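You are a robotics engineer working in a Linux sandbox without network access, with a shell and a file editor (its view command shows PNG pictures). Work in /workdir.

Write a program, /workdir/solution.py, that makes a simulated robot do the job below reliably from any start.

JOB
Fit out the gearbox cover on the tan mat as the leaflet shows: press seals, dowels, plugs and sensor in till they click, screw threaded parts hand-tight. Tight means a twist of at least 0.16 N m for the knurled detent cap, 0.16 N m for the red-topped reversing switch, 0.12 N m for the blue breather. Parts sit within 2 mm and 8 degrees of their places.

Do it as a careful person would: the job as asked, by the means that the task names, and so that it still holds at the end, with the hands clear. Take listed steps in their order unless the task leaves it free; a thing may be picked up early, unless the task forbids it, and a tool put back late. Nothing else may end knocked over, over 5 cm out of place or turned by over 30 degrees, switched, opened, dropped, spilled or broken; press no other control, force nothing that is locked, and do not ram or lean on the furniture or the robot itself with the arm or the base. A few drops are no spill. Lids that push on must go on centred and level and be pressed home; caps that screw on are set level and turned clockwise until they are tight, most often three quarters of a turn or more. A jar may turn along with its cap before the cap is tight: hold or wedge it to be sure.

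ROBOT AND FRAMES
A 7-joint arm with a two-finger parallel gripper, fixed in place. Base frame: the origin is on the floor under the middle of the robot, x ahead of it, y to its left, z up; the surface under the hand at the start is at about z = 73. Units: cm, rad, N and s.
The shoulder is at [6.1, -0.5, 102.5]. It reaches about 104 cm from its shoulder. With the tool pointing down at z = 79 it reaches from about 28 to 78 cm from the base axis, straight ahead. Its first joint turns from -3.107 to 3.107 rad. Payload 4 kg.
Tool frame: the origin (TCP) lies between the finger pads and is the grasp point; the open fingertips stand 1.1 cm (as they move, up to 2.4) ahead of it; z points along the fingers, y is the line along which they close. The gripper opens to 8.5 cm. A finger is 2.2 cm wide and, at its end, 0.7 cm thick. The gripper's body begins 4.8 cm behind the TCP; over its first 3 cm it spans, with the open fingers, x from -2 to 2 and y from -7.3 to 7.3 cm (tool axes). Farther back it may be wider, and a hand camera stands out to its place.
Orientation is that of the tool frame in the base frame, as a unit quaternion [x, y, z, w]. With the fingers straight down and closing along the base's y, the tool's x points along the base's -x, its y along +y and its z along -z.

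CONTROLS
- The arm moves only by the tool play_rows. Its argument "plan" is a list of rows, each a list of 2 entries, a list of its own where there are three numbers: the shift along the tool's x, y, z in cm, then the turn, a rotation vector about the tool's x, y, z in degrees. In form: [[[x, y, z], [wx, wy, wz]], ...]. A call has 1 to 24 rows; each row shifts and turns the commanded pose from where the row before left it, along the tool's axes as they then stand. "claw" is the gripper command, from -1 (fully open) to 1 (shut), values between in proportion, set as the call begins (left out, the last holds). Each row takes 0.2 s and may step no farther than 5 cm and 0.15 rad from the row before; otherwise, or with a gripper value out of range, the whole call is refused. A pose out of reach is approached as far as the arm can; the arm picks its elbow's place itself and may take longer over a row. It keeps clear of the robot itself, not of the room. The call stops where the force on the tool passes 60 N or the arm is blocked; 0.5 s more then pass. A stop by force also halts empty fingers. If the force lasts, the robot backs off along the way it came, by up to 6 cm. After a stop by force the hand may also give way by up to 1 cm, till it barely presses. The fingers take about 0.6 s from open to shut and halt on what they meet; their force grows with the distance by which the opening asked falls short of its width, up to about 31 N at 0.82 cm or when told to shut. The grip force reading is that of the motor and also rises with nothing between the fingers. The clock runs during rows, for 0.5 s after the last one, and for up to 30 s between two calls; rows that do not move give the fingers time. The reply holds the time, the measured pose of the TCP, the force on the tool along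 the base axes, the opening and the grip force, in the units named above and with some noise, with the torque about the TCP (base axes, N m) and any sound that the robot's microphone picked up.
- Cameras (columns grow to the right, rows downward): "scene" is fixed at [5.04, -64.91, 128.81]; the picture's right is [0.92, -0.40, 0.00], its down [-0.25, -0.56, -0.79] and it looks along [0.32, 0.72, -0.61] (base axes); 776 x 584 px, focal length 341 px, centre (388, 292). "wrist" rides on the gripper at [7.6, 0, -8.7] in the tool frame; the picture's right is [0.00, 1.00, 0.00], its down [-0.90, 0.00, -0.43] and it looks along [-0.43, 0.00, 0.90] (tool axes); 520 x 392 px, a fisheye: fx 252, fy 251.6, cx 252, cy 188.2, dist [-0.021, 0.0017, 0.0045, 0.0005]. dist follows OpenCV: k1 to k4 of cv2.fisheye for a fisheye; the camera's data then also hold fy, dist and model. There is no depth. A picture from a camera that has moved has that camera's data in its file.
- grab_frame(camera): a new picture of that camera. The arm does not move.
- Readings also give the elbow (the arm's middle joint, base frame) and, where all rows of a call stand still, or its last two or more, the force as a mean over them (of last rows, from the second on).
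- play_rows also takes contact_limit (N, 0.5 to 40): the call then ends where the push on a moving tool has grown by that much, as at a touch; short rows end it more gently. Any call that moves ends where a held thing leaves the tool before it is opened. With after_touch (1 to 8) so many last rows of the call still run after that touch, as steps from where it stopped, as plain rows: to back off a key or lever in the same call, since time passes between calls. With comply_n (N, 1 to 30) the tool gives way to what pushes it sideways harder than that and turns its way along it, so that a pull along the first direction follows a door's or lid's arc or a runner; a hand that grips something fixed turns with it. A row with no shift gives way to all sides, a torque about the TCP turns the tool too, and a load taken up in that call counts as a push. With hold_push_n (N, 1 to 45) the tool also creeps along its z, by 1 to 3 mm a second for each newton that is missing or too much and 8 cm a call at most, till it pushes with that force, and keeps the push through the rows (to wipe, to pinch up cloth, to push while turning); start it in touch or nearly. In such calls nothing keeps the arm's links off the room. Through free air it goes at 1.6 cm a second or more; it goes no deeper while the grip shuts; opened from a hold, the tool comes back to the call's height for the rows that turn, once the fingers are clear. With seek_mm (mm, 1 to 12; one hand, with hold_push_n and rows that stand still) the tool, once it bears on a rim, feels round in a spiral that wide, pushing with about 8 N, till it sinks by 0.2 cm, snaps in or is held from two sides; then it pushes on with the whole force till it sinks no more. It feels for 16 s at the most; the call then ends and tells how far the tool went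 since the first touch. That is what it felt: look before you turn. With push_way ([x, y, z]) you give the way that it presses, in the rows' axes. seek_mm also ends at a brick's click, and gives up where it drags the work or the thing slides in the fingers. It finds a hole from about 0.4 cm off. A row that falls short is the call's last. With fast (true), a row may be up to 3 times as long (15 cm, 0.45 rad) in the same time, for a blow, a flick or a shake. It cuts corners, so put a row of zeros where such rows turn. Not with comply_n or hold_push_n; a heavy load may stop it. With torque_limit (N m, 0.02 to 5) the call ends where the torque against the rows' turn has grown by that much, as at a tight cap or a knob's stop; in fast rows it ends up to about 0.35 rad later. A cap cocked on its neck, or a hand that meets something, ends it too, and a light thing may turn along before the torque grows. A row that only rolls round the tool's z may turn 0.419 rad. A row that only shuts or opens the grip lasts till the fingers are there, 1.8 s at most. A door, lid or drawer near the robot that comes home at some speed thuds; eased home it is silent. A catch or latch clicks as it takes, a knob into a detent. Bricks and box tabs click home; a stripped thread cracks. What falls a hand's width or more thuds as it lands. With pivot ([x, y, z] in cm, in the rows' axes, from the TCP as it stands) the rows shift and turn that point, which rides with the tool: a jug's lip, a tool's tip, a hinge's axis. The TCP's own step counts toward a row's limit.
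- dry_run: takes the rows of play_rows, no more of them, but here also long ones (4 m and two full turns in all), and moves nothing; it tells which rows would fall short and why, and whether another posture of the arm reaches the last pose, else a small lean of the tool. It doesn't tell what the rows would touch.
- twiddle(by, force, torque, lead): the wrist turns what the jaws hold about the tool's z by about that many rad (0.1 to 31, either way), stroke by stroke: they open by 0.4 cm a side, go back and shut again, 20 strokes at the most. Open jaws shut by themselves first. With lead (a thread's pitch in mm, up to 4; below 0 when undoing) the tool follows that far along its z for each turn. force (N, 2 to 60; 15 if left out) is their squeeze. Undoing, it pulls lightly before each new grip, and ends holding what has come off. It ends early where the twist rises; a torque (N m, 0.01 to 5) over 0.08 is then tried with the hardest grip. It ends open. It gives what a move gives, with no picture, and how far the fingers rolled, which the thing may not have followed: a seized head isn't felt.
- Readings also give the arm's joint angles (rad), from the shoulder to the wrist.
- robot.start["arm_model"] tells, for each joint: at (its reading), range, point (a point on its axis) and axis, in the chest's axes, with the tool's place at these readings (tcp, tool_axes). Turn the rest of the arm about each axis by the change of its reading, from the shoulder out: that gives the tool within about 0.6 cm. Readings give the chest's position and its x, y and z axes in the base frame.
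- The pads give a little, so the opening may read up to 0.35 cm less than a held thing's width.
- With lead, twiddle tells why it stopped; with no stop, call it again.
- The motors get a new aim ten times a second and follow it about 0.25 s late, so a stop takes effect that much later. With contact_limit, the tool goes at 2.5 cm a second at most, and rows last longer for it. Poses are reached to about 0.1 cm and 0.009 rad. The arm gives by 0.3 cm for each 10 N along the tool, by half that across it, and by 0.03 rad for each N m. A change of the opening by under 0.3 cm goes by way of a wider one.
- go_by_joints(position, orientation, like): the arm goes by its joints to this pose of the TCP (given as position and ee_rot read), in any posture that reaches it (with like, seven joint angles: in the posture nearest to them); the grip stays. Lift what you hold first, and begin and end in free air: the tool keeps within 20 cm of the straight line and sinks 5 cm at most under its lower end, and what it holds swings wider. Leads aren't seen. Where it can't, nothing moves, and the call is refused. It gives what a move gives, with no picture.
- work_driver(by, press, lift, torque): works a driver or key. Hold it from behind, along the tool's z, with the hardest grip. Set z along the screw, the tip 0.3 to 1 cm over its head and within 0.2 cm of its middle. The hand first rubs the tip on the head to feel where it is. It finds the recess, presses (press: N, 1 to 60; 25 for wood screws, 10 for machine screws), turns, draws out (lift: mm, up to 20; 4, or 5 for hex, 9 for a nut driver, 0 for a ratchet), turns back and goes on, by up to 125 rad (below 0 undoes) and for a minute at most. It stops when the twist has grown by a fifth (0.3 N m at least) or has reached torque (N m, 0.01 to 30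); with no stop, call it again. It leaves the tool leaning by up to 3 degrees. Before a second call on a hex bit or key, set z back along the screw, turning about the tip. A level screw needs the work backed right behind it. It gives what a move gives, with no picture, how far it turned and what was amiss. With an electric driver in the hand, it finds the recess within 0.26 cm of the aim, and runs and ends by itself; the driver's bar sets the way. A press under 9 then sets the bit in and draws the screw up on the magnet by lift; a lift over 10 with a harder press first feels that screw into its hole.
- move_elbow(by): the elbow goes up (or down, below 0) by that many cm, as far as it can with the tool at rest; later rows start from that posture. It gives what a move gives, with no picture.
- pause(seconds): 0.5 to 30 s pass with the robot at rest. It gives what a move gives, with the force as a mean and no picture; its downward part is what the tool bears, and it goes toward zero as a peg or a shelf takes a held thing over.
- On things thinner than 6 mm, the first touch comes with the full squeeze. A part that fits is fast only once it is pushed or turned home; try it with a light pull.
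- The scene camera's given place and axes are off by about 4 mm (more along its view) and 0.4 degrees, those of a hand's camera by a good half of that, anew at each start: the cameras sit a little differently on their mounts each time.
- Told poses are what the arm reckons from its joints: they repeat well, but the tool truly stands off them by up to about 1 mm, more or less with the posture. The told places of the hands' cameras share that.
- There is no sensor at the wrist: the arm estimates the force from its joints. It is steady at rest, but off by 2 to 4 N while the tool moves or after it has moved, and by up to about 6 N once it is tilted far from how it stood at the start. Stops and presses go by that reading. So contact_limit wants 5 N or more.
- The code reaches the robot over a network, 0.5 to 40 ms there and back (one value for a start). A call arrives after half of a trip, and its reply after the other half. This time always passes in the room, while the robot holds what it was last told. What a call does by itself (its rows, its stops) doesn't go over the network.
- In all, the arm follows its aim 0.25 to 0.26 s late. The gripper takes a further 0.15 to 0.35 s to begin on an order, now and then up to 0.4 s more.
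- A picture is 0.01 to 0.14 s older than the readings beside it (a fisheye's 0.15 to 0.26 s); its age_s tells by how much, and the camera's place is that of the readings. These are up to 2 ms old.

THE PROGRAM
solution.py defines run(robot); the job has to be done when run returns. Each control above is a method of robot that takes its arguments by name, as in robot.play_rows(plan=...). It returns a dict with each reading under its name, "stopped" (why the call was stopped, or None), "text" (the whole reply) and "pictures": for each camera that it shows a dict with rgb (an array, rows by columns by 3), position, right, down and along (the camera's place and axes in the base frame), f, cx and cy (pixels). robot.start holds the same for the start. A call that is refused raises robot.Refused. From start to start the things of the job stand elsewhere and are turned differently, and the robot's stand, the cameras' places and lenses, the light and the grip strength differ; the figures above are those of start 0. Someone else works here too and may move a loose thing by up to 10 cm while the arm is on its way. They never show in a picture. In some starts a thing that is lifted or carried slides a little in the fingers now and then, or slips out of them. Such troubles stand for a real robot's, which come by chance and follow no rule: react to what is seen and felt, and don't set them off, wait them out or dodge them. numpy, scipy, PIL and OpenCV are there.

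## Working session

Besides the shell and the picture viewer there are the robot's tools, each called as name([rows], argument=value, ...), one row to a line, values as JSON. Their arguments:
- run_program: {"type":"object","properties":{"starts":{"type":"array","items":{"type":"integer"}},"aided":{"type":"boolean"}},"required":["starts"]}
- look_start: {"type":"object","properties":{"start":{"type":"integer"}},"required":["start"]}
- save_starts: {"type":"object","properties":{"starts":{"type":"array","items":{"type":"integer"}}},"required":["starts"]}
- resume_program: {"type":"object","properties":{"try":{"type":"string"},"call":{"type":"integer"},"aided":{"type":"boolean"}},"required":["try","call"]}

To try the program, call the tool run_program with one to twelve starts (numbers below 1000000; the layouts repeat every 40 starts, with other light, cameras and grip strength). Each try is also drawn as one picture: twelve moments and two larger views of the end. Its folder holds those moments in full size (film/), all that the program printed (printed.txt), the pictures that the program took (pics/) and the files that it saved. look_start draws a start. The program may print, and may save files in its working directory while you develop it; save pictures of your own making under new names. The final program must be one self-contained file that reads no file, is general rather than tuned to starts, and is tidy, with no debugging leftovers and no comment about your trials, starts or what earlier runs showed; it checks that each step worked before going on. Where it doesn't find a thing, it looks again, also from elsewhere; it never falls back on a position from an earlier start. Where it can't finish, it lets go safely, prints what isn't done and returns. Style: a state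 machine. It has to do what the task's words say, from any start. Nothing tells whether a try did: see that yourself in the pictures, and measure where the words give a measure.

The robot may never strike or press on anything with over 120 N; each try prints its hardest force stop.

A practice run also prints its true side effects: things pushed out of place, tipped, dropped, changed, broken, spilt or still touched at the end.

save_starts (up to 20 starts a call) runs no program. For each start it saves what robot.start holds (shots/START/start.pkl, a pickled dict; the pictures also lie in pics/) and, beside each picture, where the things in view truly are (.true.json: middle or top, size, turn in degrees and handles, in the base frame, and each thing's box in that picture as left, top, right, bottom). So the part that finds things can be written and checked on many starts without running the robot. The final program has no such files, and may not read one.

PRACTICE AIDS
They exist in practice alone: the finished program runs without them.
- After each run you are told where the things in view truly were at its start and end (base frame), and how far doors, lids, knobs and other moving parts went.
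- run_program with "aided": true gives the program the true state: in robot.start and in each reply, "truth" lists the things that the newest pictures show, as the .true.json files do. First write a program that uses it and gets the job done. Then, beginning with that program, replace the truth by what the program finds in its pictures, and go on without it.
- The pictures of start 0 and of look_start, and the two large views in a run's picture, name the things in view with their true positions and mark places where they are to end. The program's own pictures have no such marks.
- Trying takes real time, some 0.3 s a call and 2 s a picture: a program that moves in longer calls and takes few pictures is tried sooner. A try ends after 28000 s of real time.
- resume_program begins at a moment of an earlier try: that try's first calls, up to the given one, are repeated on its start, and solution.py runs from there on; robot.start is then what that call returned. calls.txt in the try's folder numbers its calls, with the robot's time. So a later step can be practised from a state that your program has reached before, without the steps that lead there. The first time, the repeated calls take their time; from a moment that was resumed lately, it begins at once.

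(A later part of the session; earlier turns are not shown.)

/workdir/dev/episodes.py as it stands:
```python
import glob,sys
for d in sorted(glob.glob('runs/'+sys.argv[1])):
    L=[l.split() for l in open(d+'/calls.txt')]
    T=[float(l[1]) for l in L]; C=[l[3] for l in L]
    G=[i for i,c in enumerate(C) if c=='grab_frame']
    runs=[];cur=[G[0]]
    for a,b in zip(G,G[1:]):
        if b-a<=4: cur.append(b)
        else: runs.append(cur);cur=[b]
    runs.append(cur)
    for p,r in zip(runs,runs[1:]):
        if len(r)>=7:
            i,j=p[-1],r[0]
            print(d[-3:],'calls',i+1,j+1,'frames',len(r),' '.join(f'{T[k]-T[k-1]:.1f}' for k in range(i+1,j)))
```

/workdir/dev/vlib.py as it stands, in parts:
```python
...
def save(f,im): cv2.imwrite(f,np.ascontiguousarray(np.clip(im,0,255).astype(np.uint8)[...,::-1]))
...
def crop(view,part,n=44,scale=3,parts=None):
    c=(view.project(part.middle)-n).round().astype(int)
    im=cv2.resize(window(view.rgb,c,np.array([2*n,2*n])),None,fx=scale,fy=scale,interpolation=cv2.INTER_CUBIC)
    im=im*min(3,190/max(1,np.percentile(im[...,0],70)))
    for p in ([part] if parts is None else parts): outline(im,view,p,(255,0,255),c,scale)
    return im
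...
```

run_program(starts=[330,331,332,333,334,335,337,338,339,340,342,343], aided=false)

```text
start 330: the program ran to its end; ended at 936 s after 401 calls; force stops 0; side effects: none; picture: runs/032_start330/film.png
truly, at the start (base frame, cm): large ball bearing middle [48.3, 72.4, 73.8], turned -34.0 degrees; small ball bearing middle [65.7, 10.0, 73.7], turned -28.0 degrees; detent plunger middle [68.1, 1.6, 74.9], turned -98.0 degrees; green detent spring middle [39.3, 33.6, 74.3], turned -77.0 degrees; large oil seal middle [27.9, 52.5, 73.6], turned 6.0 degrees; small oil seal middle [58.0, 15.8, 73.6], turned -146.0 degrees; hollow dowel middle [42.1, 27.3, 74.1], turned -63.0 degrees; hollow dowel middle [45.5, 22.6, 74.1], turned -10.0 degrees; yellow port plug middle [33.8, 60.6, 73.8], turned -23.0 degrees; yellow port plug middle [33.5, 37.1, 73.8], turned -178.0 degrees; yellow port plug middle [46.0, 60.4, 73.8], turned -68.0 degrees; knurled detent cap middle [43.7, 53.4, 74.3], turned -36.0 degrees; black speed sensor middle [49.8, 25.1, 75.2], turned 172.0 degrees; red-topped reversing switch middle [81.8, 18.7, 74.6], turned 114.0 degrees; blue breather middle [78.0, 14.7, 74.7], turned -157.0 degrees
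truly, at the end (base frame, cm): large ball bearing middle [52.0, 43.3, 77.0], turned -66.0 degrees; small ball bearing middle [59.4, 40.5, 76.9], turned -1.0 degrees; large oil seal middle [52.1, 43.3, 77.5], turned -16.0 degrees; small oil seal middle [59.4, 40.4, 77.5], turned -145.0 degrees; hollow dowel middle [45.0, 41.8, 77.3], turned -53.0 degrees; hollow dowel middle [71.2, 32.0, 77.3], turned -11.0 degrees; yellow port plug middle [48.9, 37.6, 77.3], turned -47.0 degrees; yellow port plug middle [58.3, 45.8, 77.3], turned -175.0 degrees; yellow port plug middle [53.2, 34.5, 77.3], turned -133.0 degrees; knurled detent cap middle [64.9, 37.2, 79.2], turned -52.0 degrees; black speed sensor middle [58.8, 32.5, 78.6], turned -45.0 degrees; red-topped reversing switch middle [62.4, 25.3, 78.4], turned 151.0 degrees; blue breather middle [65.9, 30.8, 78.8], turned -151.0 degrees; gearbox cover leaflet middle [74.3, 51.0, 86.3], turned -47.0 degrees
All parts are fitted.

start 331: the program ran to its end; ended at 887 s after 367 calls; force stops 0; side effects: none; picture: runs/032_start331/film.png
truly, at the start (base frame, cm): large ball bearing middle [27.8, 39.8, 73.8], turned -19.0 degrees; small ball bearing middle [39.9, 15.9, 73.7], turned 44.0 degrees; detent plunger middle [56.2, 12.5, 74.9], turned 168.0 degrees; green detent spring middle [27.4, 27.0, 74.3], turned 41.0 degrees; large oil seal middle [36.7, 44.6, 73.6], turned -147.0 degrees; small oil seal middle [64.6, 4.7, 73.6], turned 39.0 degrees; hollow dowel middle [30.1, 25.0, 74.1], turned 16.0 degrees; hollow dowel middle [33.6, 19.6, 74.1], turned -12.0 degrees; yellow port plug middle [15.7, 33.6, 73.8], turned 28.0 degrees; yellow port plug middle [20.3, 42.0, 73.8], turned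 54.0 degrees; yellow port plug middle [31.4, 15.9, 73.8], turned 47.0 degrees; knurled detent cap middle [23.3, 32.0, 74.3], turned 0.0 degrees; black speed sensor middle [42.0, 9.9, 75.2], turned 31.0 degrees; red-topped reversing switch middle [54.6, -6.5, 74.6], turned -25.0 degrees; blue breather middle [48.3, 5.5, 74.7], turned -97.0 degrees; gearbox cover leaflet middle [62.2, 41.6, 86.3], turned -45.0 degrees
truly, at the end (base frame, cm): large ball bearing middle [41.5, 32.6, 77.0], turned -38.0 degrees; small ball bearing middle [48.8, 29.8, 76.9], turned 7.0 degrees; large oil seal middle [41.4, 32.7, 77.5], turned 152.0 degrees; small oil seal middle [48.8, 29.8, 77.5], turned 71.0 degrees; hollow dowel middle [34.5, 31.2, 77.3], turned 17.0 degrees; hollow dowel middle [60.6, 21.4, 77.3], turned -30.0 degrees; yellow port plug middle [42.6, 23.9, 77.3], turned -60.0 degrees; yellow port plug middle [38.3, 27.0, 77.3], turned 26.0 degrees; yellow port plug middle [47.7, 35.2, 77.3], turned 84.0 degrees; knurled detent cap middle [54.3, 26.6, 79.2], turned -33.0 degrees; black speed sensor middle [48.2, 21.9, 78.6], turned -45.0 degrees; red-topped reversing switch middle [51.8, 14.7, 78.4], turned 25.0 degrees; blue breather middle [55.3, 20.2, 78.8], turned -78.0 degrees; gearbox cover leaflet middle [62.2, 41.6, 86.3], turned -45.0 degrees
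All parts are fitted.

start 332: the program ran to its end; ended at 934 s after 401 calls; force stops 0; side effects: none; picture: runs/032_start332/film.png
truly, at the start (base frame, cm): large ball bearing middle [51.7, 42.1, 73.8], turned 6.0 degrees; small ball bearing middle [46.8, -1.9, 73.7], turned -121.0 degrees; detent plunger middle [54.3, -15.8, 74.9], turned -16.0 degrees; green detent spring middle [51.0, 16.1, 74.3], turned 45.0 degrees; large oil seal middle [50.8, 32.3, 73.6], turned -180.0 degrees; small oil seal middle [80.4, -17.2, 73.6], turned 83.0 degrees; hollow dowel middle [48.6, 3.3, 74.1], turned -172.0 degrees; hollow dowel middle [68.5, 27.9, 74.1], turned 110.0 degrees; yellow port plug middle [76.5, 42.5, 73.8], turned 2.0 degrees; yellow port plug middle [49.0, 10.7, 73.8], turned 166.0 degrees; yellow port plug middle [43.9, -8.0, 73.8], turned 38.0 degrees; knurled detent cap middle [65.5, 34.0, 74.3], turned -142.0 degrees; black speed sensor middle [70.9, -21.6, 75.2], turned -56.0 degrees; red-topped reversing switch middle [65.4, -18.6, 74.6], turned -85.0 degrees; blue breather middle [49.2, -9.7, 74.7], turned 99.0 degrees; bronze planet bush middle [47.0, 55.0, 74.2], turned 125.0 degrees
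truly, at the end (base frame, cm): large ball bearing middle [62.4, 18.8, 77.0], turned -20.0 degrees; large oil seal middle [62.4, 18.8, 77.5], turned 162.0 degrees; small oil seal middle [65.6, 11.6, 77.5], turned -45.0 degrees; hollow dowel middle [56.4, 22.7, 77.3], turned -146.0 degrees; hollow dowel middle [68.0, -2.7, 77.3], turned 35.0 degrees; yellow port plug middle [57.0, 11.8, 77.3], turned -92.0 degrees; yellow port plug middle [68.6, 16.2, 77.3], turned 164.0 degrees; yellow port plug middle [56.2, 17.0, 77.3], turned 70.0 degrees; knurled detent cap middle [67.2, 5.4, 79.2], turned -159.0 degrees; black speed sensor middle [59.6, 6.4, 78.6], turned -90.0 degrees; red-topped reversing switch middle [57.0, -1.2, 78.4], turned -54.0 degrees; blue breather middle [63.4, 0.2, 78.8], turned 117.0 degrees; gearbox cover leaflet middle [83.6, 10.0, 86.3], turned -90.0 degrees
All parts are fitted.

start 333: the program ran to its end; ended at 978 s after 400 calls; force stops 0; side effects: none; picture: runs/032_start333/film.png
truly, at the start (base frame, cm): large ball bearing middle [42.9, 40.9, 73.8], turned 5.0 degrees; small ball bearing middle [70.9, 1.1, 73.7], turned -85.0 degrees; detent plunger middle [79.0, 11.8, 74.9], turned 105.0 degrees; green detent spring middle [47.7, 31.2, 74.3], turned -160.0 degrees; large oil seal middle [62.9, 64.5, 73.6], turned -148.0 degrees; small oil seal middle [84.1, -2.8, 73.6], turned -46.0 degrees; hollow dowel middle [41.4, 49.5, 74.1], turned -37.0 degrees; hollow dowel middle [87.5, 1.3, 74.1], turned 107.0 degrees; yellow port plug middle [51.7, 27.3, 73.8], turned 177.0 degrees; yellow port plug middle [32.0, 39.7, 73.8], turned 32.0 degrees; yellow port plug middle [52.8, 55.3, 73.8], turned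 26.0 degrees; knurled detent cap middle [39.7, 31.1, 74.3], turned 97.0 degrees; black speed sensor middle [56.6, 19.8, 75.2], turned 57.0 degrees; red-topped reversing switch middle [68.2, 12.9, 74.6], turned -141.0 degrees; blue breather middle [78.7, 1.1, 74.7], turned 127.0 degrees; bronze planet bush middle [26.2, 47.4, 74.2], turned 170.0 degrees
truly, at the end (base frame, cm): large ball bearing middle [62.7, 32.6, 77.0], turned -18.0 degrees; small ball bearing middle [70.0, 29.8, 76.9], turned -58.0 degrees; large oil seal middle [62.7, 32.7, 77.5], turned 178.0 degrees; small oil seal middle [70.0, 29.8, 77.5], turned -36.0 degrees; hollow dowel middle [55.7, 31.2, 77.3], turned -62.0 degrees; hollow dowel middle [81.8, 21.4, 77.3], turned 119.0 degrees; yellow port plug middle [63.8, 23.9, 77.3], turned 139.0 degrees; yellow port plug middle [68.9, 35.2, 77.3], turned 35.0 degrees; yellow port plug middle [59.5, 27.0, 77.3], turned -12.0 degrees; knurled detent cap middle [75.5, 26.6, 79.2], turned 81.0 degrees; black speed sensor middle [69.4, 21.9, 78.6], turned -45.0 degrees; red-topped reversing switch middle [73.0, 14.7, 78.4], turned -159.0 degrees; blue breather middle [76.5, 20.2, 78.8], turned 148.0 degrees; gearbox cover leaflet middle [84.1, 41.9, 86.3], turned -43.0 degrees
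All parts are fitted.

start 334: the program ran to its end; ended at 1054 s after 450 calls; force stops 0; side effects: none; picture: runs/032_start334/film.png
truly, at the start (base frame, cm): large ball bearing middle [30.9, 22.8, 73.8], turned 11.0 degrees; small ball bearing middle [60.6, -3.1, 73.7], turned -109.0 degrees; detent plunger middle [53.2, 1.5, 74.9], turned 26.0 degrees; green detent spring middle [62.8, -14.9, 74.3], turned 33.0 degrees; large oil seal middle [32.6, 37.3, 73.6], turned -137.0 degrees; small oil seal middle [74.9, 2.1, 73.6], turned -133.0 degrees; hollow dowel middle [34.4, 12.6, 74.1], turned -139.0 degrees; hollow dowel middle [71.7, -3.9, 74.1], turned -71.0 degrees; yellow port plug middle [41.5, 33.6, 73.8], turned -72.0 degrees; yellow port plug middle [34.8, 50.9, 73.8], turned -84.0 degrees; yellow port plug middle [45.5, 3.5, 73.8], turned 174.0 degrees; knurled detent cap middle [50.0, 51.0, 74.3], turned -126.0 degrees; black speed sensor middle [87.3, 14.1, 75.2], turned 145.0 degrees; red-topped reversing switch middle [65.7, -9.6, 74.6], turned 157.0 degrees; blue breather middle [39.4, 10.1, 74.7], turned 39.0 degrees; planet gear middle [21.6, 48.4, 74.2], turned 42.0 degrees
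truly, at the end (base frame, cm): large ball bearing middle [48.5, 25.6, 77.0], turned -3.0 degrees; small ball bearing middle [55.8, 22.8, 76.9], turned -115.0 degrees; large oil seal middle [48.5, 25.6, 77.5], turned -159.0 degrees; small oil seal middle [55.9, 22.8, 77.5], turned -93.0 degrees; hollow dowel middle [41.5, 24.1, 77.3], turned -132.0 degrees; hollow dowel middle [67.7, 14.3, 77.3], turned -53.0 degrees; yellow port plug middle [49.6, 16.8, 77.3], turned -144.0 degrees; yellow port plug middle [45.4, 19.9, 77.3], turned -118.0 degrees; yellow port plug middle [54.7, 28.1, 77.3], turned -130.0 degrees; knurled detent cap middle [61.4, 19.5, 79.2], turned 152.0 degrees; black speed sensor middle [55.3, 14.8, 78.6], turned -45.0 degrees; red-topped reversing switch middle [58.8, 7.6, 78.4], turned -166.0 degrees; blue breather middle [62.4, 13.1, 78.8], turned 43.0 degrees; gearbox cover leaflet middle [70.5, 34.8, 86.3], turned -46.0 degrees
All parts are fitted.

start 335: the program ran to its end; ended at 927 s after 399 calls; force stops 0; side effects: none; picture: runs/032_start335/film.png
truly, at the start (base frame, cm): large ball bearing middle [32.3, 43.7, 73.8], turned 105.0 degrees; small ball bearing middle [53.7, 3.7, 73.7], turned 109.0 degrees; detent plunger middle [79.8, -3.9, 74.9], turned 20.0 degrees; green detent spring middle [35.7, 38.2, 74.3], turned -39.0 degrees; large oil seal middle [53.2, 56.8, 73.6], turned 126.0 degrees; small oil seal middle [81.9, 6.9, 73.6], turned 99.0 degrees; hollow dowel middle [48.0, 38.8, 74.1], turned -14.0 degrees; hollow dowel middle [59.5, -9.4, 74.1], turned -34.0 degrees; yellow port plug middle [31.0, 30.9, 73.8], turned 37.0 degrees; yellow port plug middle [34.4, 11.2, 73.8],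 turned -116.0 degrees; yellow port plug middle [28.4, 19.4, 73.8], turned 121.0 degrees; knurled detent cap middle [26.6, 36.6, 74.3], turned -7.0 degrees; black speed sensor middle [72.5, 2.1, 75.2], turned 53.0 degrees; red-topped reversing switch middle [63.6, -6.1, 74.6], turned -175.0 degrees; blue breather middle [41.8, 6.4, 74.7], turned -176.0 degrees
truly, at the end (base frame, cm): large ball bearing middle [48.5, 25.6, 77.0], turned 61.0 degrees; small ball bearing middle [55.9, 22.7, 76.9], turned 98.0 degrees; large oil seal middle [48.5, 25.6, 77.5], turned -46.0 degrees; small oil seal middle [55.9, 22.8, 77.5], turned 37.0 degrees; hollow dowel middle [67.7, 14.3, 77.3], turned -70.0 degrees; hollow dowel middle [41.5, 24.1, 77.3], turned 13.0 degrees; yellow port plug middle [49.6, 16.8, 77.3], turned -23.0 degrees; yellow port plug middle [54.7, 28.1, 77.3], turned -79.0 degrees; yellow port plug middle [45.4, 19.9, 77.3], turned 106.0 degrees; knurled detent cap middle [61.4, 19.5, 79.2], turned -47.0 degrees; black speed sensor middle [55.3, 14.9, 78.6], turned -45.0 degrees; red-topped reversing switch middle [58.8, 7.6, 78.4], turned -165.0 degrees; blue breather middle [62.4, 13.2, 78.8], turned -169.0 degrees; gearbox cover leaflet middle [71.7, 34.1, 86.3], turned -45.0 degrees
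All parts are fitted.

start 337: the program ran to its end; ended at 931 s after 385 calls; force stops 0; side effects: none; picture: runs/032_start337/film.png
truly, at the start (base frame, cm): large ball bearing middle [36.6, 49.4, 73.8], turned 90.0 degrees; small ball bearing middle [74.5, 4.3, 73.7], turned 76.0 degrees; detent plunger middle [41.2, 19.3, 74.9], turned -157.0 degrees; green detent spring middle [38.2, 23.6, 74.3], turned -21.0 degrees; large oil seal middle [39.7, 61.8, 73.6], turned 46.0 degrees; small oil seal middle [66.0, -0.3, 73.6], turned 65.0 degrees; hollow dowel middle [27.8, 39.0, 74.1], turned -97.0 degrees; hollow dowel middle [52.8, 15.6, 74.1], turned -44.0 degrees; yellow port plug middle [39.5, 28.0, 73.8], turned 136.0 degrees; yellow port plug middle [41.0, 39.1, 73.8], turned -164.0 degrees; yellow port plug middle [27.1, 49.0, 73.8], turned 162.0 degrees; knurled detent cap middle [33.5, 41.8, 74.3], turned 159.0 degrees; black speed sensor middle [54.6, 10.0, 75.2], turned -11.0 degrees; red-topped reversing switch middle [50.2, 19.3, 74.6], turned 167.0 degrees; blue breather middle [62.8, 9.6, 74.7], turned 72.0 degrees; bronze planet bush middle [15.6, 50.9, 74.2], turned 170.0 degrees
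truly, at the end (base frame, cm): large ball bearing middle [52.0, 36.2, 77.0], turned 70.0 degrees; small ball bearing middle [59.4, 33.3, 76.9], turned 104.0 degrees; large oil seal middle [52.1, 36.2, 77.5], turned 23.0 degrees; small oil seal middle [59.4, 33.4, 77.5], turned 79.0 degrees; hollow dowel middle [45.1, 34.7, 77.3], turned -117.0 degrees; hollow dowel middle [71.2, 25.0, 77.3], turned -58.0 degrees; yellow port plug middle [58.3, 38.7, 77.3], turned 161.0 degrees; yellow port plug middle [53.2, 27.4, 77.3], turned 74.0 degrees; yellow port plug middle [48.9, 30.5, 77.3], turned 131.0 degrees; knurled detent cap middle [64.9, 30.1, 79.2], turned 141.0 degrees; black speed sensor middle [58.8, 25.4, 78.6], turned -45.0 degrees; red-topped reversing switch middle [62.4, 18.2, 78.4], turned -155.0 degrees; blue breather middle [65.9, 23.7, 78.8], turned 87.0 degrees; gearbox cover leaflet middle [71.7, 45.5, 86.3], turned -45.0 degrees
All parts are fitted.

start 338: the program ran to its end; ended at 1019 s after 436 calls; force stops 0; side effects: none; picture: runs/032_start338/film.png
truly, at the start (base frame, cm): large ball bearing middle [37.9, 53.3, 73.8], turned -41.0 degrees; small ball bearing middle [94.0, 14.0, 73.7], turned -25.0 degrees; detent plunger middle [79.8, -1.5, 74.9], turned -27.0 degrees; green detent spring middle [35.7, 33.8, 74.3], turned -130.0 degrees; large oil seal middle [52.0, 57.7, 73.6], turned -175.0 degrees; small oil seal middle [62.1, 2.5, 73.6], turned -4.0 degrees; hollow dowel middle [47.5, 46.9, 74.1], turned -37.0 degrees; hollow dowel middle [35.6, 24.1, 74.1], turned 20.0 degrees; yellow port plug middle [49.0, 38.6, 73.8], turned 145.0 degrees; yellow port plug middle [32.6, 43.8, 73.8], turned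 107.0 degrees; yellow port plug middle [37.8, 38.9, 73.8], turned 22.0 degrees; knurled detent cap middle [37.4, 28.9, 74.3], turned -80.0 degrees; black speed sensor middle [58.8, 14.5, 75.2], turned -93.0 degrees; red-topped reversing switch middle [76.5, 2.5, 74.6], turned -133.0 degrees; blue breather middle [86.4, 14.2, 74.7], turned 93.0 degrees; bronze planet bush middle [19.1, 47.4, 74.2], turned 170.0 degrees
truly, at the end (base frame, cm): large ball bearing middle [55.6, 32.6, 77.0], turned -69.0 degrees; small ball bearing middle [62.9, 29.8, 76.9], turned -39.0 degrees; large oil seal middle [55.6, 32.7, 77.5], turned 166.0 degrees; small oil seal middle [62.9, 29.8, 77.5], turned 1.0 degrees; hollow dowel middle [48.6, 31.2, 77.3], turned -45.0 degrees; hollow dowel middle [74.8, 21.4, 77.3], turned 1.0 degrees; yellow port plug middle [56.7, 23.9, 77.3], turned 174.0 degrees; yellow port plug middle [52.5, 27.0, 77.3], turned 78.0 degrees; yellow port plug middle [61.8, 35.2, 77.3], turned 29.0 degrees; knurled detent cap middle [68.5, 26.6, 79.2], turned -96.0 degrees; black speed sensor middle [62.4, 21.9, 78.6], turned -45.0 degrees; red-topped reversing switch middle [65.9, 14.7, 78.4], turned -114.0 degrees; blue breather middle [69.4, 20.2, 78.8], turned 92.0 degrees; gearbox cover leaflet middle [77.2, 40.1, 86.3], turned -43.0 degrees
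All parts are fitted.

start 339: the program ran to its end; ended at 969 s after 430 calls; force stops 0; side effects: none; picture: runs/032_start339/film.png
truly, at the start (base frame, cm): large ball bearing middle [56.9, 55.3, 73.8], turned -80.0 degrees; small ball bearing middle [96.7, 9.6, 73.7], turned -5.0 degrees; detent plunger middle [50.2, 20.7, 74.9], turned -143.0 degrees; green detent spring middle [56.0, 41.6, 74.3], turned -122.0 degrees; large oil seal middle [39.1, 37.2, 73.6], turned 118.0 degrees; small oil seal middle [72.9, -7.3, 73.6], turned 120.0 degrees; hollow dowel middle [48.0, 13.1, 74.1], turned 114.0 degrees; yellow port plug middle [46.7, 23.6, 73.8], turned -128.0 degrees; yellow port plug middle [53.8, 46.3, 73.8], turned -47.0 degrees; yellow port plug middle [59.1, 3.7, 73.8], turned 4.0 degrees; knurled detent cap middle [48.5, 35.1, 74.3], turned -23.0 degrees; black speed sensor middle [62.7, 10.1, 75.2], turned -31.0 degrees; red-topped reversing switch middle [65.0, -2.5, 74.6], turned -175.0 degrees; blue breather middle [75.2, 8.4, 74.1], turned -104.0 degrees; gearbox cover leaflet middle [81.3, 37.4, 86.3], turned -47.0 degrees
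truly, at the end (base frame, cm): large ball bearing middle [59.2, 29.1, 77.0], turned -116.0 degrees; small ball bearing middle [66.5, 26.3, 76.9], turned -7.0 degrees; large oil seal middle [59.1, 29.1, 77.5], turned 96.0 degrees; small oil seal middle [66.5, 26.3, 77.5], turned 136.0 degrees; hollow dowel middle [52.1, 27.6, 77.3], turned 131.0 degrees; hollow dowel middle [78.3, 17.9, 77.3], turned 51.0 degrees; yellow port plug middle [60.2, 20.4, 77.3], turned -168.0 degrees; yellow port plug middle [56.0, 23.5, 77.3], turned -52.0 degrees; yellow port plug middle [65.3, 31.7, 77.4], turned 59.0 degrees; knurled detent cap middle [72.0, 23.0, 79.2], turned -44.0 degrees; black speed sensor middle [65.9, 18.4, 78.6], turned -45.0 degrees; red-topped reversing switch middle [69.4, 11.2, 78.4], turned -163.0 degrees; blue breather middle [73.0, 16.7, 78.8], turned 179.0 degrees; gearbox cover leaflet middle [81.3, 37.4, 86.3], turned -47.0 degrees
All parts are fitted.

start 340: the program ran to its end; ended at 1235 s after 524 calls; force stops 0; side effects: none; picture: runs/032_start340/film.png
truly, at the start (base frame, cm): large ball bearing middle [29.7, 34.0, 73.8], turned -134.0 degrees; small ball bearing middle [56.2, 6.9, 73.7], turned 73.0 degrees; detent plunger middle [33.6, 21.7, 74.9], turned -78.0 degrees; green detent spring middle [61.7, -1.2, 74.3], turned 165.0 degrees; large oil seal middle [42.2, 61.3, 73.6], turned 46.0 degrees; small oil seal middle [68.7, -0.9, 73.6], turned -47.0 degrees; hollow dowel middle [47.0, 53.4, 74.1], turned -120.0 degrees; hollow dowel middle [63.2, 9.6, 74.1], turned -179.0 degrees; yellow port plug middle [24.0, 42.1, 73.8], turned 97.0 degrees; yellow port plug middle [42.2, 48.0, 73.8], turned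 44.0 degrees; yellow port plug middle [43.5, 16.4, 73.8], turned 30.0 degrees; knurled detent cap middle [18.8, 38.2, 74.3], turned 34.0 degrees; black speed sensor middle [72.5, 4.3, 75.2], turned 115.0 degrees; red-topped reversing switch middle [83.3, 15.8, 74.6], turned 102.0 degrees; blue breather middle [51.2, 11.1, 74.7], turned -49.0 degrees; gearbox cover leaflet middle [71.4, 39.9, 86.3], turned -45.0 degrees
truly, at the end (base frame, cm): large ball bearing middle [48.5, 32.7, 77.0], turned -158.0 degrees; small ball bearing middle [55.9, 29.9, 76.9], turned 97.0 degrees; large oil seal middle [48.5, 32.7, 77.5], turned 26.0 degrees; small oil seal middle [55.9, 29.8, 77.5], turned -59.0 degrees; hollow dowel middle [41.5, 31.2, 77.3], turned -123.0 degrees; hollow dowel middle [67.7, 21.4, 77.3], turned -82.0 degrees; yellow port plug middle [49.6, 23.9, 77.3], turned 41.0 degrees; yellow port plug middle [45.4, 27.0, 77.3], turned 25.0 degrees; yellow port plug middle [54.7, 35.2, 77.3], turned 72.0 degrees; knurled detent cap middle [61.4, 26.6, 79.2], turned -10.0 degrees; black speed sensor middle [55.3, 21.9, 78.6], turned -45.0 degrees; red-topped reversing switch middle [58.8, 14.7, 78.4], turned 21.0 degrees; blue breather middle [62.4, 20.2, 78.8], turned -38.0 degrees; gearbox cover leaflet middle [71.4, 39.9, 86.3], turned -45.0 degrees
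All parts are fitted.

start 342: the program ran to its end; ended at 1196 s after 488 calls; force stops 0; side effects: none; picture: runs/032_start342/film.png
truly, at the start (base frame, cm): large ball bearing middle [36.4, 26.1, 73.8], turned -121.0 degrees; small ball bearing middle [70.0, -5.1, 73.7], turned -125.0 degrees; detent plunger middle [46.6, 17.2, 74.9], turned -61.0 degrees; green detent spring middle [42.3, 15.4, 74.3], turned -98.0 degrees; large oil seal middle [28.0, 38.3, 73.6], turned -7.0 degrees; small oil seal middle [61.2, -1.7, 73.6], turned -100.0 degrees; hollow dowel middle [50.9, 42.5, 74.1], turned -123.0 degrees; hollow dowel middle [69.4, 11.2, 74.1], turned -156.0 degrees; yellow port plug middle [46.8, 7.5, 73.8], turned -32.0 degrees; yellow port plug middle [27.8, 27.3, 73.8], turned 112.0 degrees; yellow port plug middle [42.0, 47.7, 73.8], turned -167.0 degrees; knurled detent cap middle [38.8, 42.7, 74.3], turned 122.0 degrees; black speed sensor middle [91.7, 13.3, 75.2], turned 83.0 degrees; red-topped reversing switch middle [65.5, -9.8, 74.6], turned 77.0 degrees; blue breather middle [53.3, 6.5, 74.7], turned 88.0 degrees; bronze planet bush middle [15.6, 43.8, 74.2], turned 170.0 degrees
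truly, at the end (base frame, cm): large ball bearing middle [52.1, 29.1, 77.0], turned -136.0 degrees; small ball bearing middle [59.4, 26.3, 76.9], turned -114.0 degrees; large oil seal middle [52.0, 29.1, 77.5], turned -36.0 degrees; small oil seal middle [59.4, 26.3, 77.5], turned -90.0 degrees; hollow dowel middle [45.1, 27.7, 77.3], turned -131.0 degrees; hollow dowel middle [71.2, 17.9, 77.3], turned -86.0 degrees; yellow port plug middle [53.2, 20.4, 77.3], turned -53.0 degrees; yellow port plug middle [58.3, 31.7, 77.3], turned 118.0 degrees; yellow port plug middle [48.9, 23.5, 77.3], turned 173.0 degrees; knurled detent cap middle [64.9, 23.0, 79.2], turned 87.0 degrees; black speed sensor middle [58.8, 18.4, 78.6], turned -46.0 degrees; red-topped reversing switch middle [62.4, 11.2, 78.4], turned 78.0 degrees; blue breather middle [65.9, 16.7, 78.8], turned 106.0 degrees; gearbox cover leaflet middle [74.5, 38.6, 86.3], turned -45.0 degrees
All parts are fitted.

start 343: the program ran to its end; ended at 988 s after 431 calls; force stops 0; side effects: none; picture: runs/032_start343/film.png
truly, at the start (base frame, cm): large ball bearing middle [51.0, 67.3, 73.8], turned 43.0 degrees; small ball bearing middle [35.3, 32.5, 73.7], turned 129.0 degrees; detent plunger middle [44.5, 29.5, 74.9], turned 101.0 degrees; green detent spring middle [58.5, 12.7, 74.3], turned -103.0 degrees; large oil seal middle [41.9, 50.7, 73.6], turned -168.0 degrees; small oil seal middle [72.3, 9.3, 73.6], turned 0.0 degrees; hollow dowel middle [45.5, 23.7, 74.1], turned 114.0 degrees; hollow dowel middle [51.3, 22.1, 74.1], turned -144.0 degrees; yellow port plug middle [35.1, 42.8, 73.8], turned -154.0 degrees; yellow port plug middle [24.9, 41.1, 73.8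], turned 67.0 degrees; yellow port plug middle [16.8, 45.3, 73.8], turned 163.0 degrees; knurled detent cap middle [33.6, 54.5, 74.3], turned -169.0 degrees; black speed sensor middle [79.4, 14.1, 75.2], turned 125.0 degrees; red-topped reversing switch middle [51.1, 15.6, 74.6], turned 20.0 degrees; blue breather middle [83.5, 22.2, 74.7], turned 66.0 degrees; bronze planet bush middle [12.0, 54.4, 74.2], turned 170.0 degrees
truly, at the end (base frame, cm): large ball bearing middle [48.5, 39.8, 77.0], turned 43.0 degrees; small ball bearing middle [55.9, 36.9, 76.9], turned 116.0 degrees; large oil seal middle [48.5, 39.7, 77.5], turned -175.0 degrees; small oil seal middle [55.9, 36.9, 77.5], turned -5.0 degrees; hollow dowel middle [41.5, 38.3, 77.4], turned 129.0 degrees; hollow dowel middle [67.7, 28.5, 77.3], turned -165.0 degrees; yellow port plug middle [49.6, 31.0, 77.3], turned 140.0 degrees; yellow port plug middle [54.7, 42.3, 77.3], turned 72.0 degrees; yellow port plug middle [45.4, 34.1, 77.3], turned 128.0 degrees; knurled detent cap middle [61.4, 33.6, 79.2], turned 168.0 degrees; black speed sensor middle [55.3, 29.0, 78.6], turned -45.0 degrees; red-topped reversing switch middle [58.8, 21.8, 78.4], turned 30.0 degrees; blue breather middle [62.4, 27.3, 78.8], turned 67.0 degrees; gearbox cover leaflet middle [71.6, 47.8, 86.3], turned -45.0 degrees
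All parts are fitted.
```

```bash
cd /workdir; python3 dev/episodes.py '032_*'; cat runs/032_*/printed.txt | sort | uniq -c; for d in runs/032_*; do echo -n "$(grep -c twiddle $d/calls.txt) "; done; echo; cmp solution.py runs/032_start343/solution.py && cmp solution.py runs/031_start318/solution.py && echo same; grep -nE 'open\(|truth|pickle|imwrite|np\.load|sleep' solution.py
python3 - <<'E'
from PIL import Image
import glob
ds=sorted(glob.glob('/workdir/runs/032_*'))
W=Image.new('RGB',(4*480,3*300))
for i,d in enumerate(ds):
    im=Image.open(d+'/film.png').convert('RGB').crop((694,600,1226,932)).resize((480,300))
    W.paste(im,(i%4*480,i//4*300))
W.save('/tmp/ends.png')
E
```

```text
334 calls 363 387 frames 10 1.3 0.7 1.5 0.7 0.8 0.7 1.5 1.3 4.0 1.6 0.7 0.7 0.7 1.9 1.6 0.9 0.9 1.3 1.1 4.1 0.8 0.7 2.2
337 calls 255 264 frames 8 1.2 0.7 1.5 1.5 1.5 1.0 0.9 2.8
338 calls 159 168 frames 8 1.6 0.7 1.5 1.5 1.6 0.9 0.9 3.6
340 calls 267 279 frames 24 1.9 0.7 1.5 0.7 0.7 0.7 1.7 1.5 1.1 0.9 2.3
340 calls 426 439 frames 10 2.1 0.7 1.5 0.7 0.7 0.7 1.5 1.3 3.5 1.5 0.7 1.9
342 calls 26 37 frames 8 1.4 0.9 1.5 0.7 1.7 1.3 2.0 1.5 0.8 2.8
342 calls 398 410 frames 8 1.3 0.7 1.5 0.7 0.7 1.5 1.3 2.7 1.5 0.7 3.2
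343 calls 159 171 frames 8 1.2 0.7 1.5 0.7 0.7 0.7 1.5 1.5 1.0 0.9 2.8
     12 All parts are fitted.
6 6 6 6 6 6 6 6 6 6 6 6 
same
```

View /tmp/ends.png

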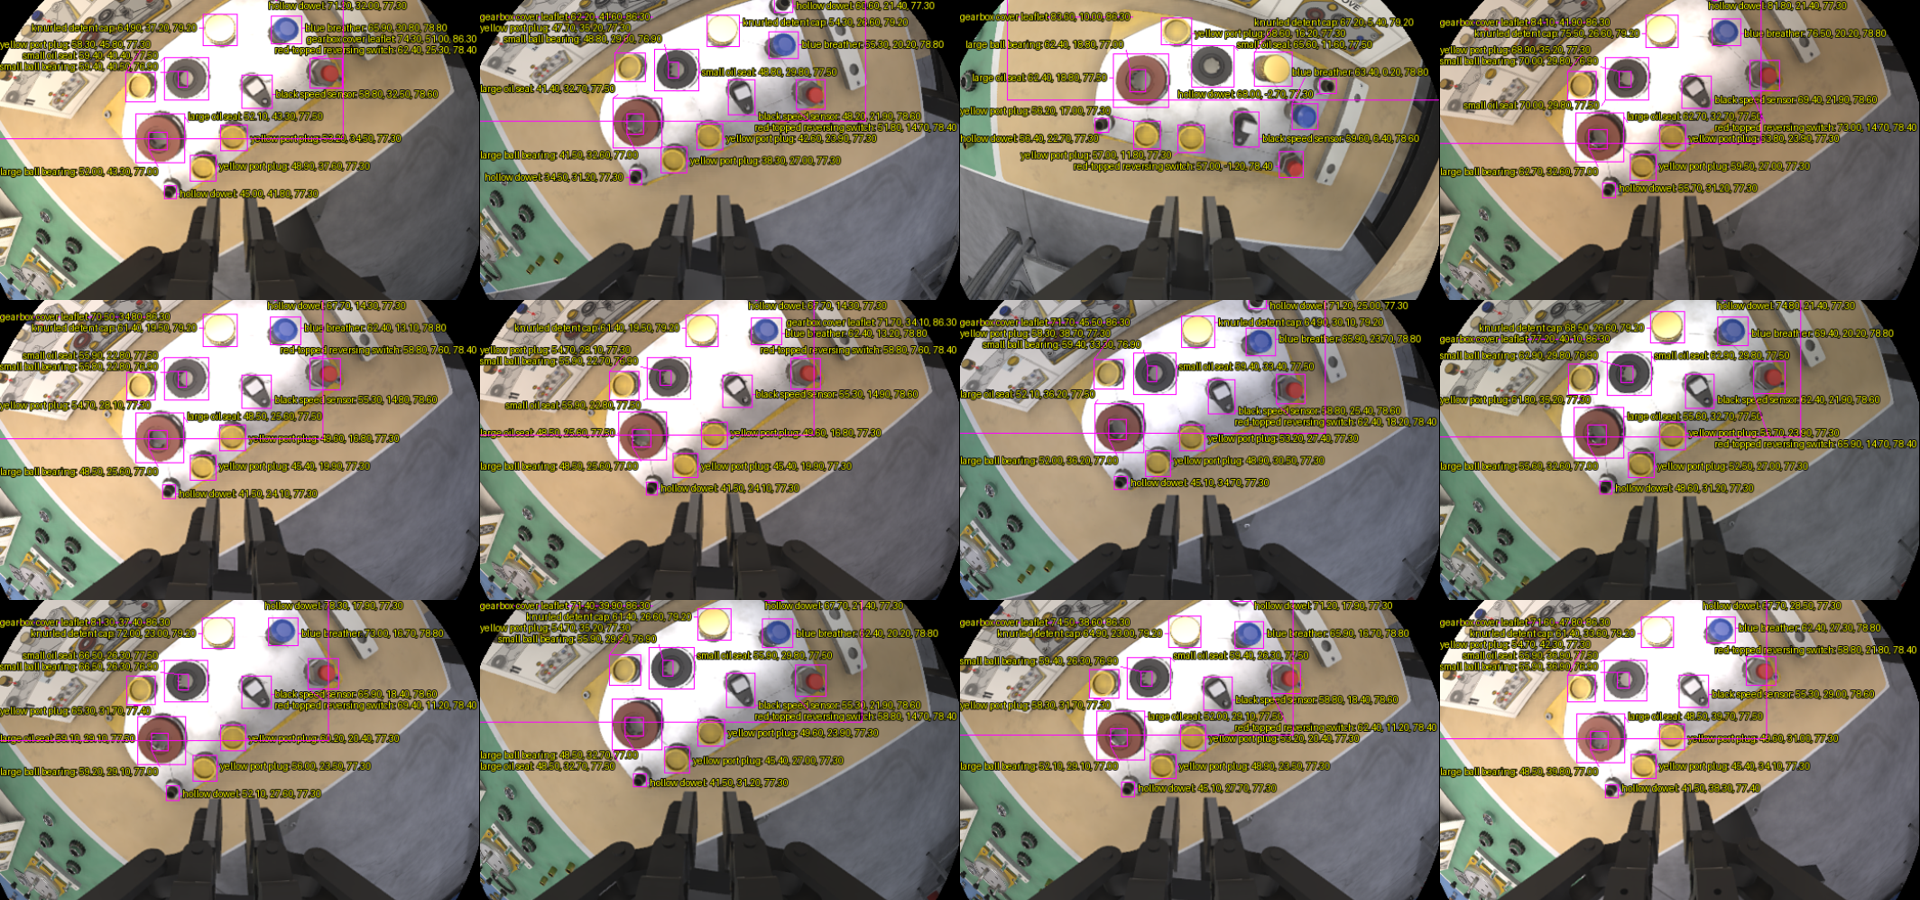

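```bash
cd /workdir; sed -n 383,432p runs/032_start334/calls.txt | awk '{printf "%s:%s:%s ", $1,$2,substr($4,1,4)}'; echo; ls runs/032_start334/pics/*.png | tail -14 | xargs -n1 basename | tr '\n' ' '
python3 - <<'E'
from PIL import Image, ImageDraw
import glob,os
fs=sorted(glob.glob('/workdir/runs/032_start334/pics/*_wrist.png'))[-13:-1]
W=Image.new('RGB',(4*400,3*302))
for i,f in enumerate(fs):
    im=Image.open(f).convert('RGB').resize((400,302))
    ImageDraw.Draw(im).text((5,5),os.path.basename(f),fill=(255,255,0))
    W.paste(im,(i%4*400,i//4*302))
W.save('/tmp/a.png')
E
```

```text
383:915.4:play 384:916.2:play 385:916.9:play 386:919.1:play 387:919.1:grab 388:922.2:play 389:922.2:grab 390:926.6:play 391:926.6:grab 392:932.5:play 393:933.6:play 394:933.6:grab 395:935.9:play 396:936.0:grab 397:939.8:play 398:939.8:grab 399:944.0:play 400:944.1:grab 401:946.1:play 402:946.2:grab 403:956.8:play 404:956.9:grab 405:961.2:play 406:961.2:grab 407:966.2:play 408:971.3:go_b 409:973.9:play 410:974.8:play 411:975.5:play 412:977.0:play 413:977.7:play 414:978.5:play 415:979.2:play 416:980.7:play 417:982.0:play 418:989.4:play 419:991.1:play 420:992.4:play 421:993.3:play 422:994.2:play 423:996.9:play 424:1007.2:go_b 425:1010.1:play 426:1010.1:grab 427:1014.5:play 428:1014.5:grab 429:1019.3:play 430:1023.7:go_b 431:1026.7:play 432:1026.7:grab 
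407_wrist.png 432_wrist.png 434_wrist.png 436_wrist.png 439_wrist.png 441_wrist.png 443_wrist.png 445_wrist.png 447_wrist.png 450_wrist.png 452_wrist.png 473_wrist.png 475_wrist.png 479_wrist.png 
```

View /tmp/a.png

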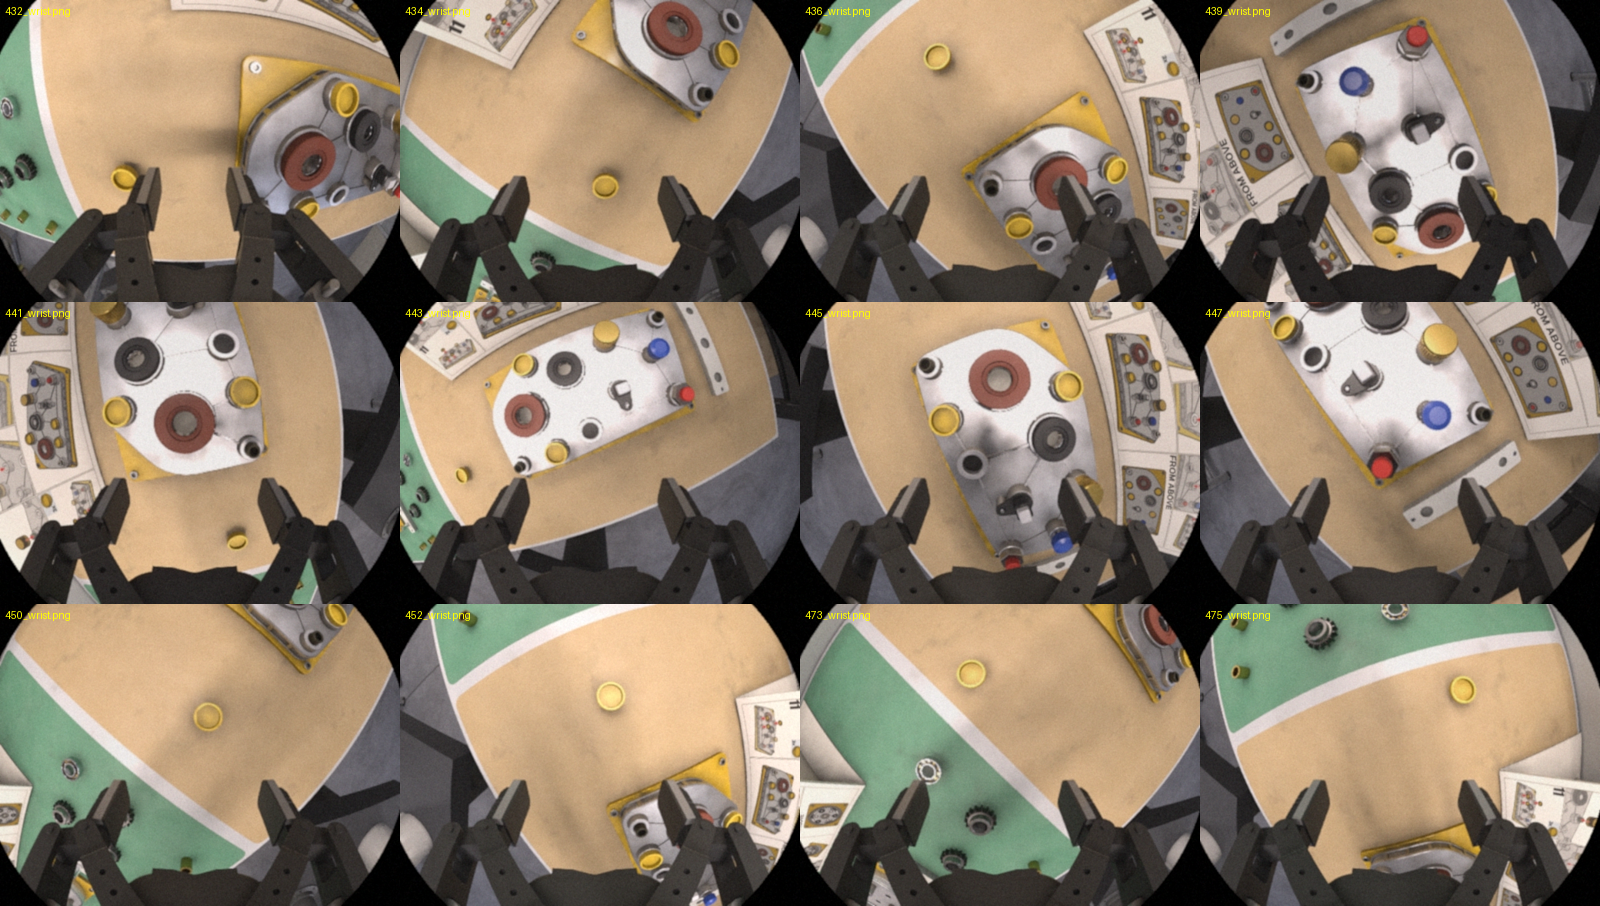

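```bash
cd /workdir; cmp solution.py runs/032_start343/solution.py && wc -l solution.py
```

```text
2047 solution.py
```

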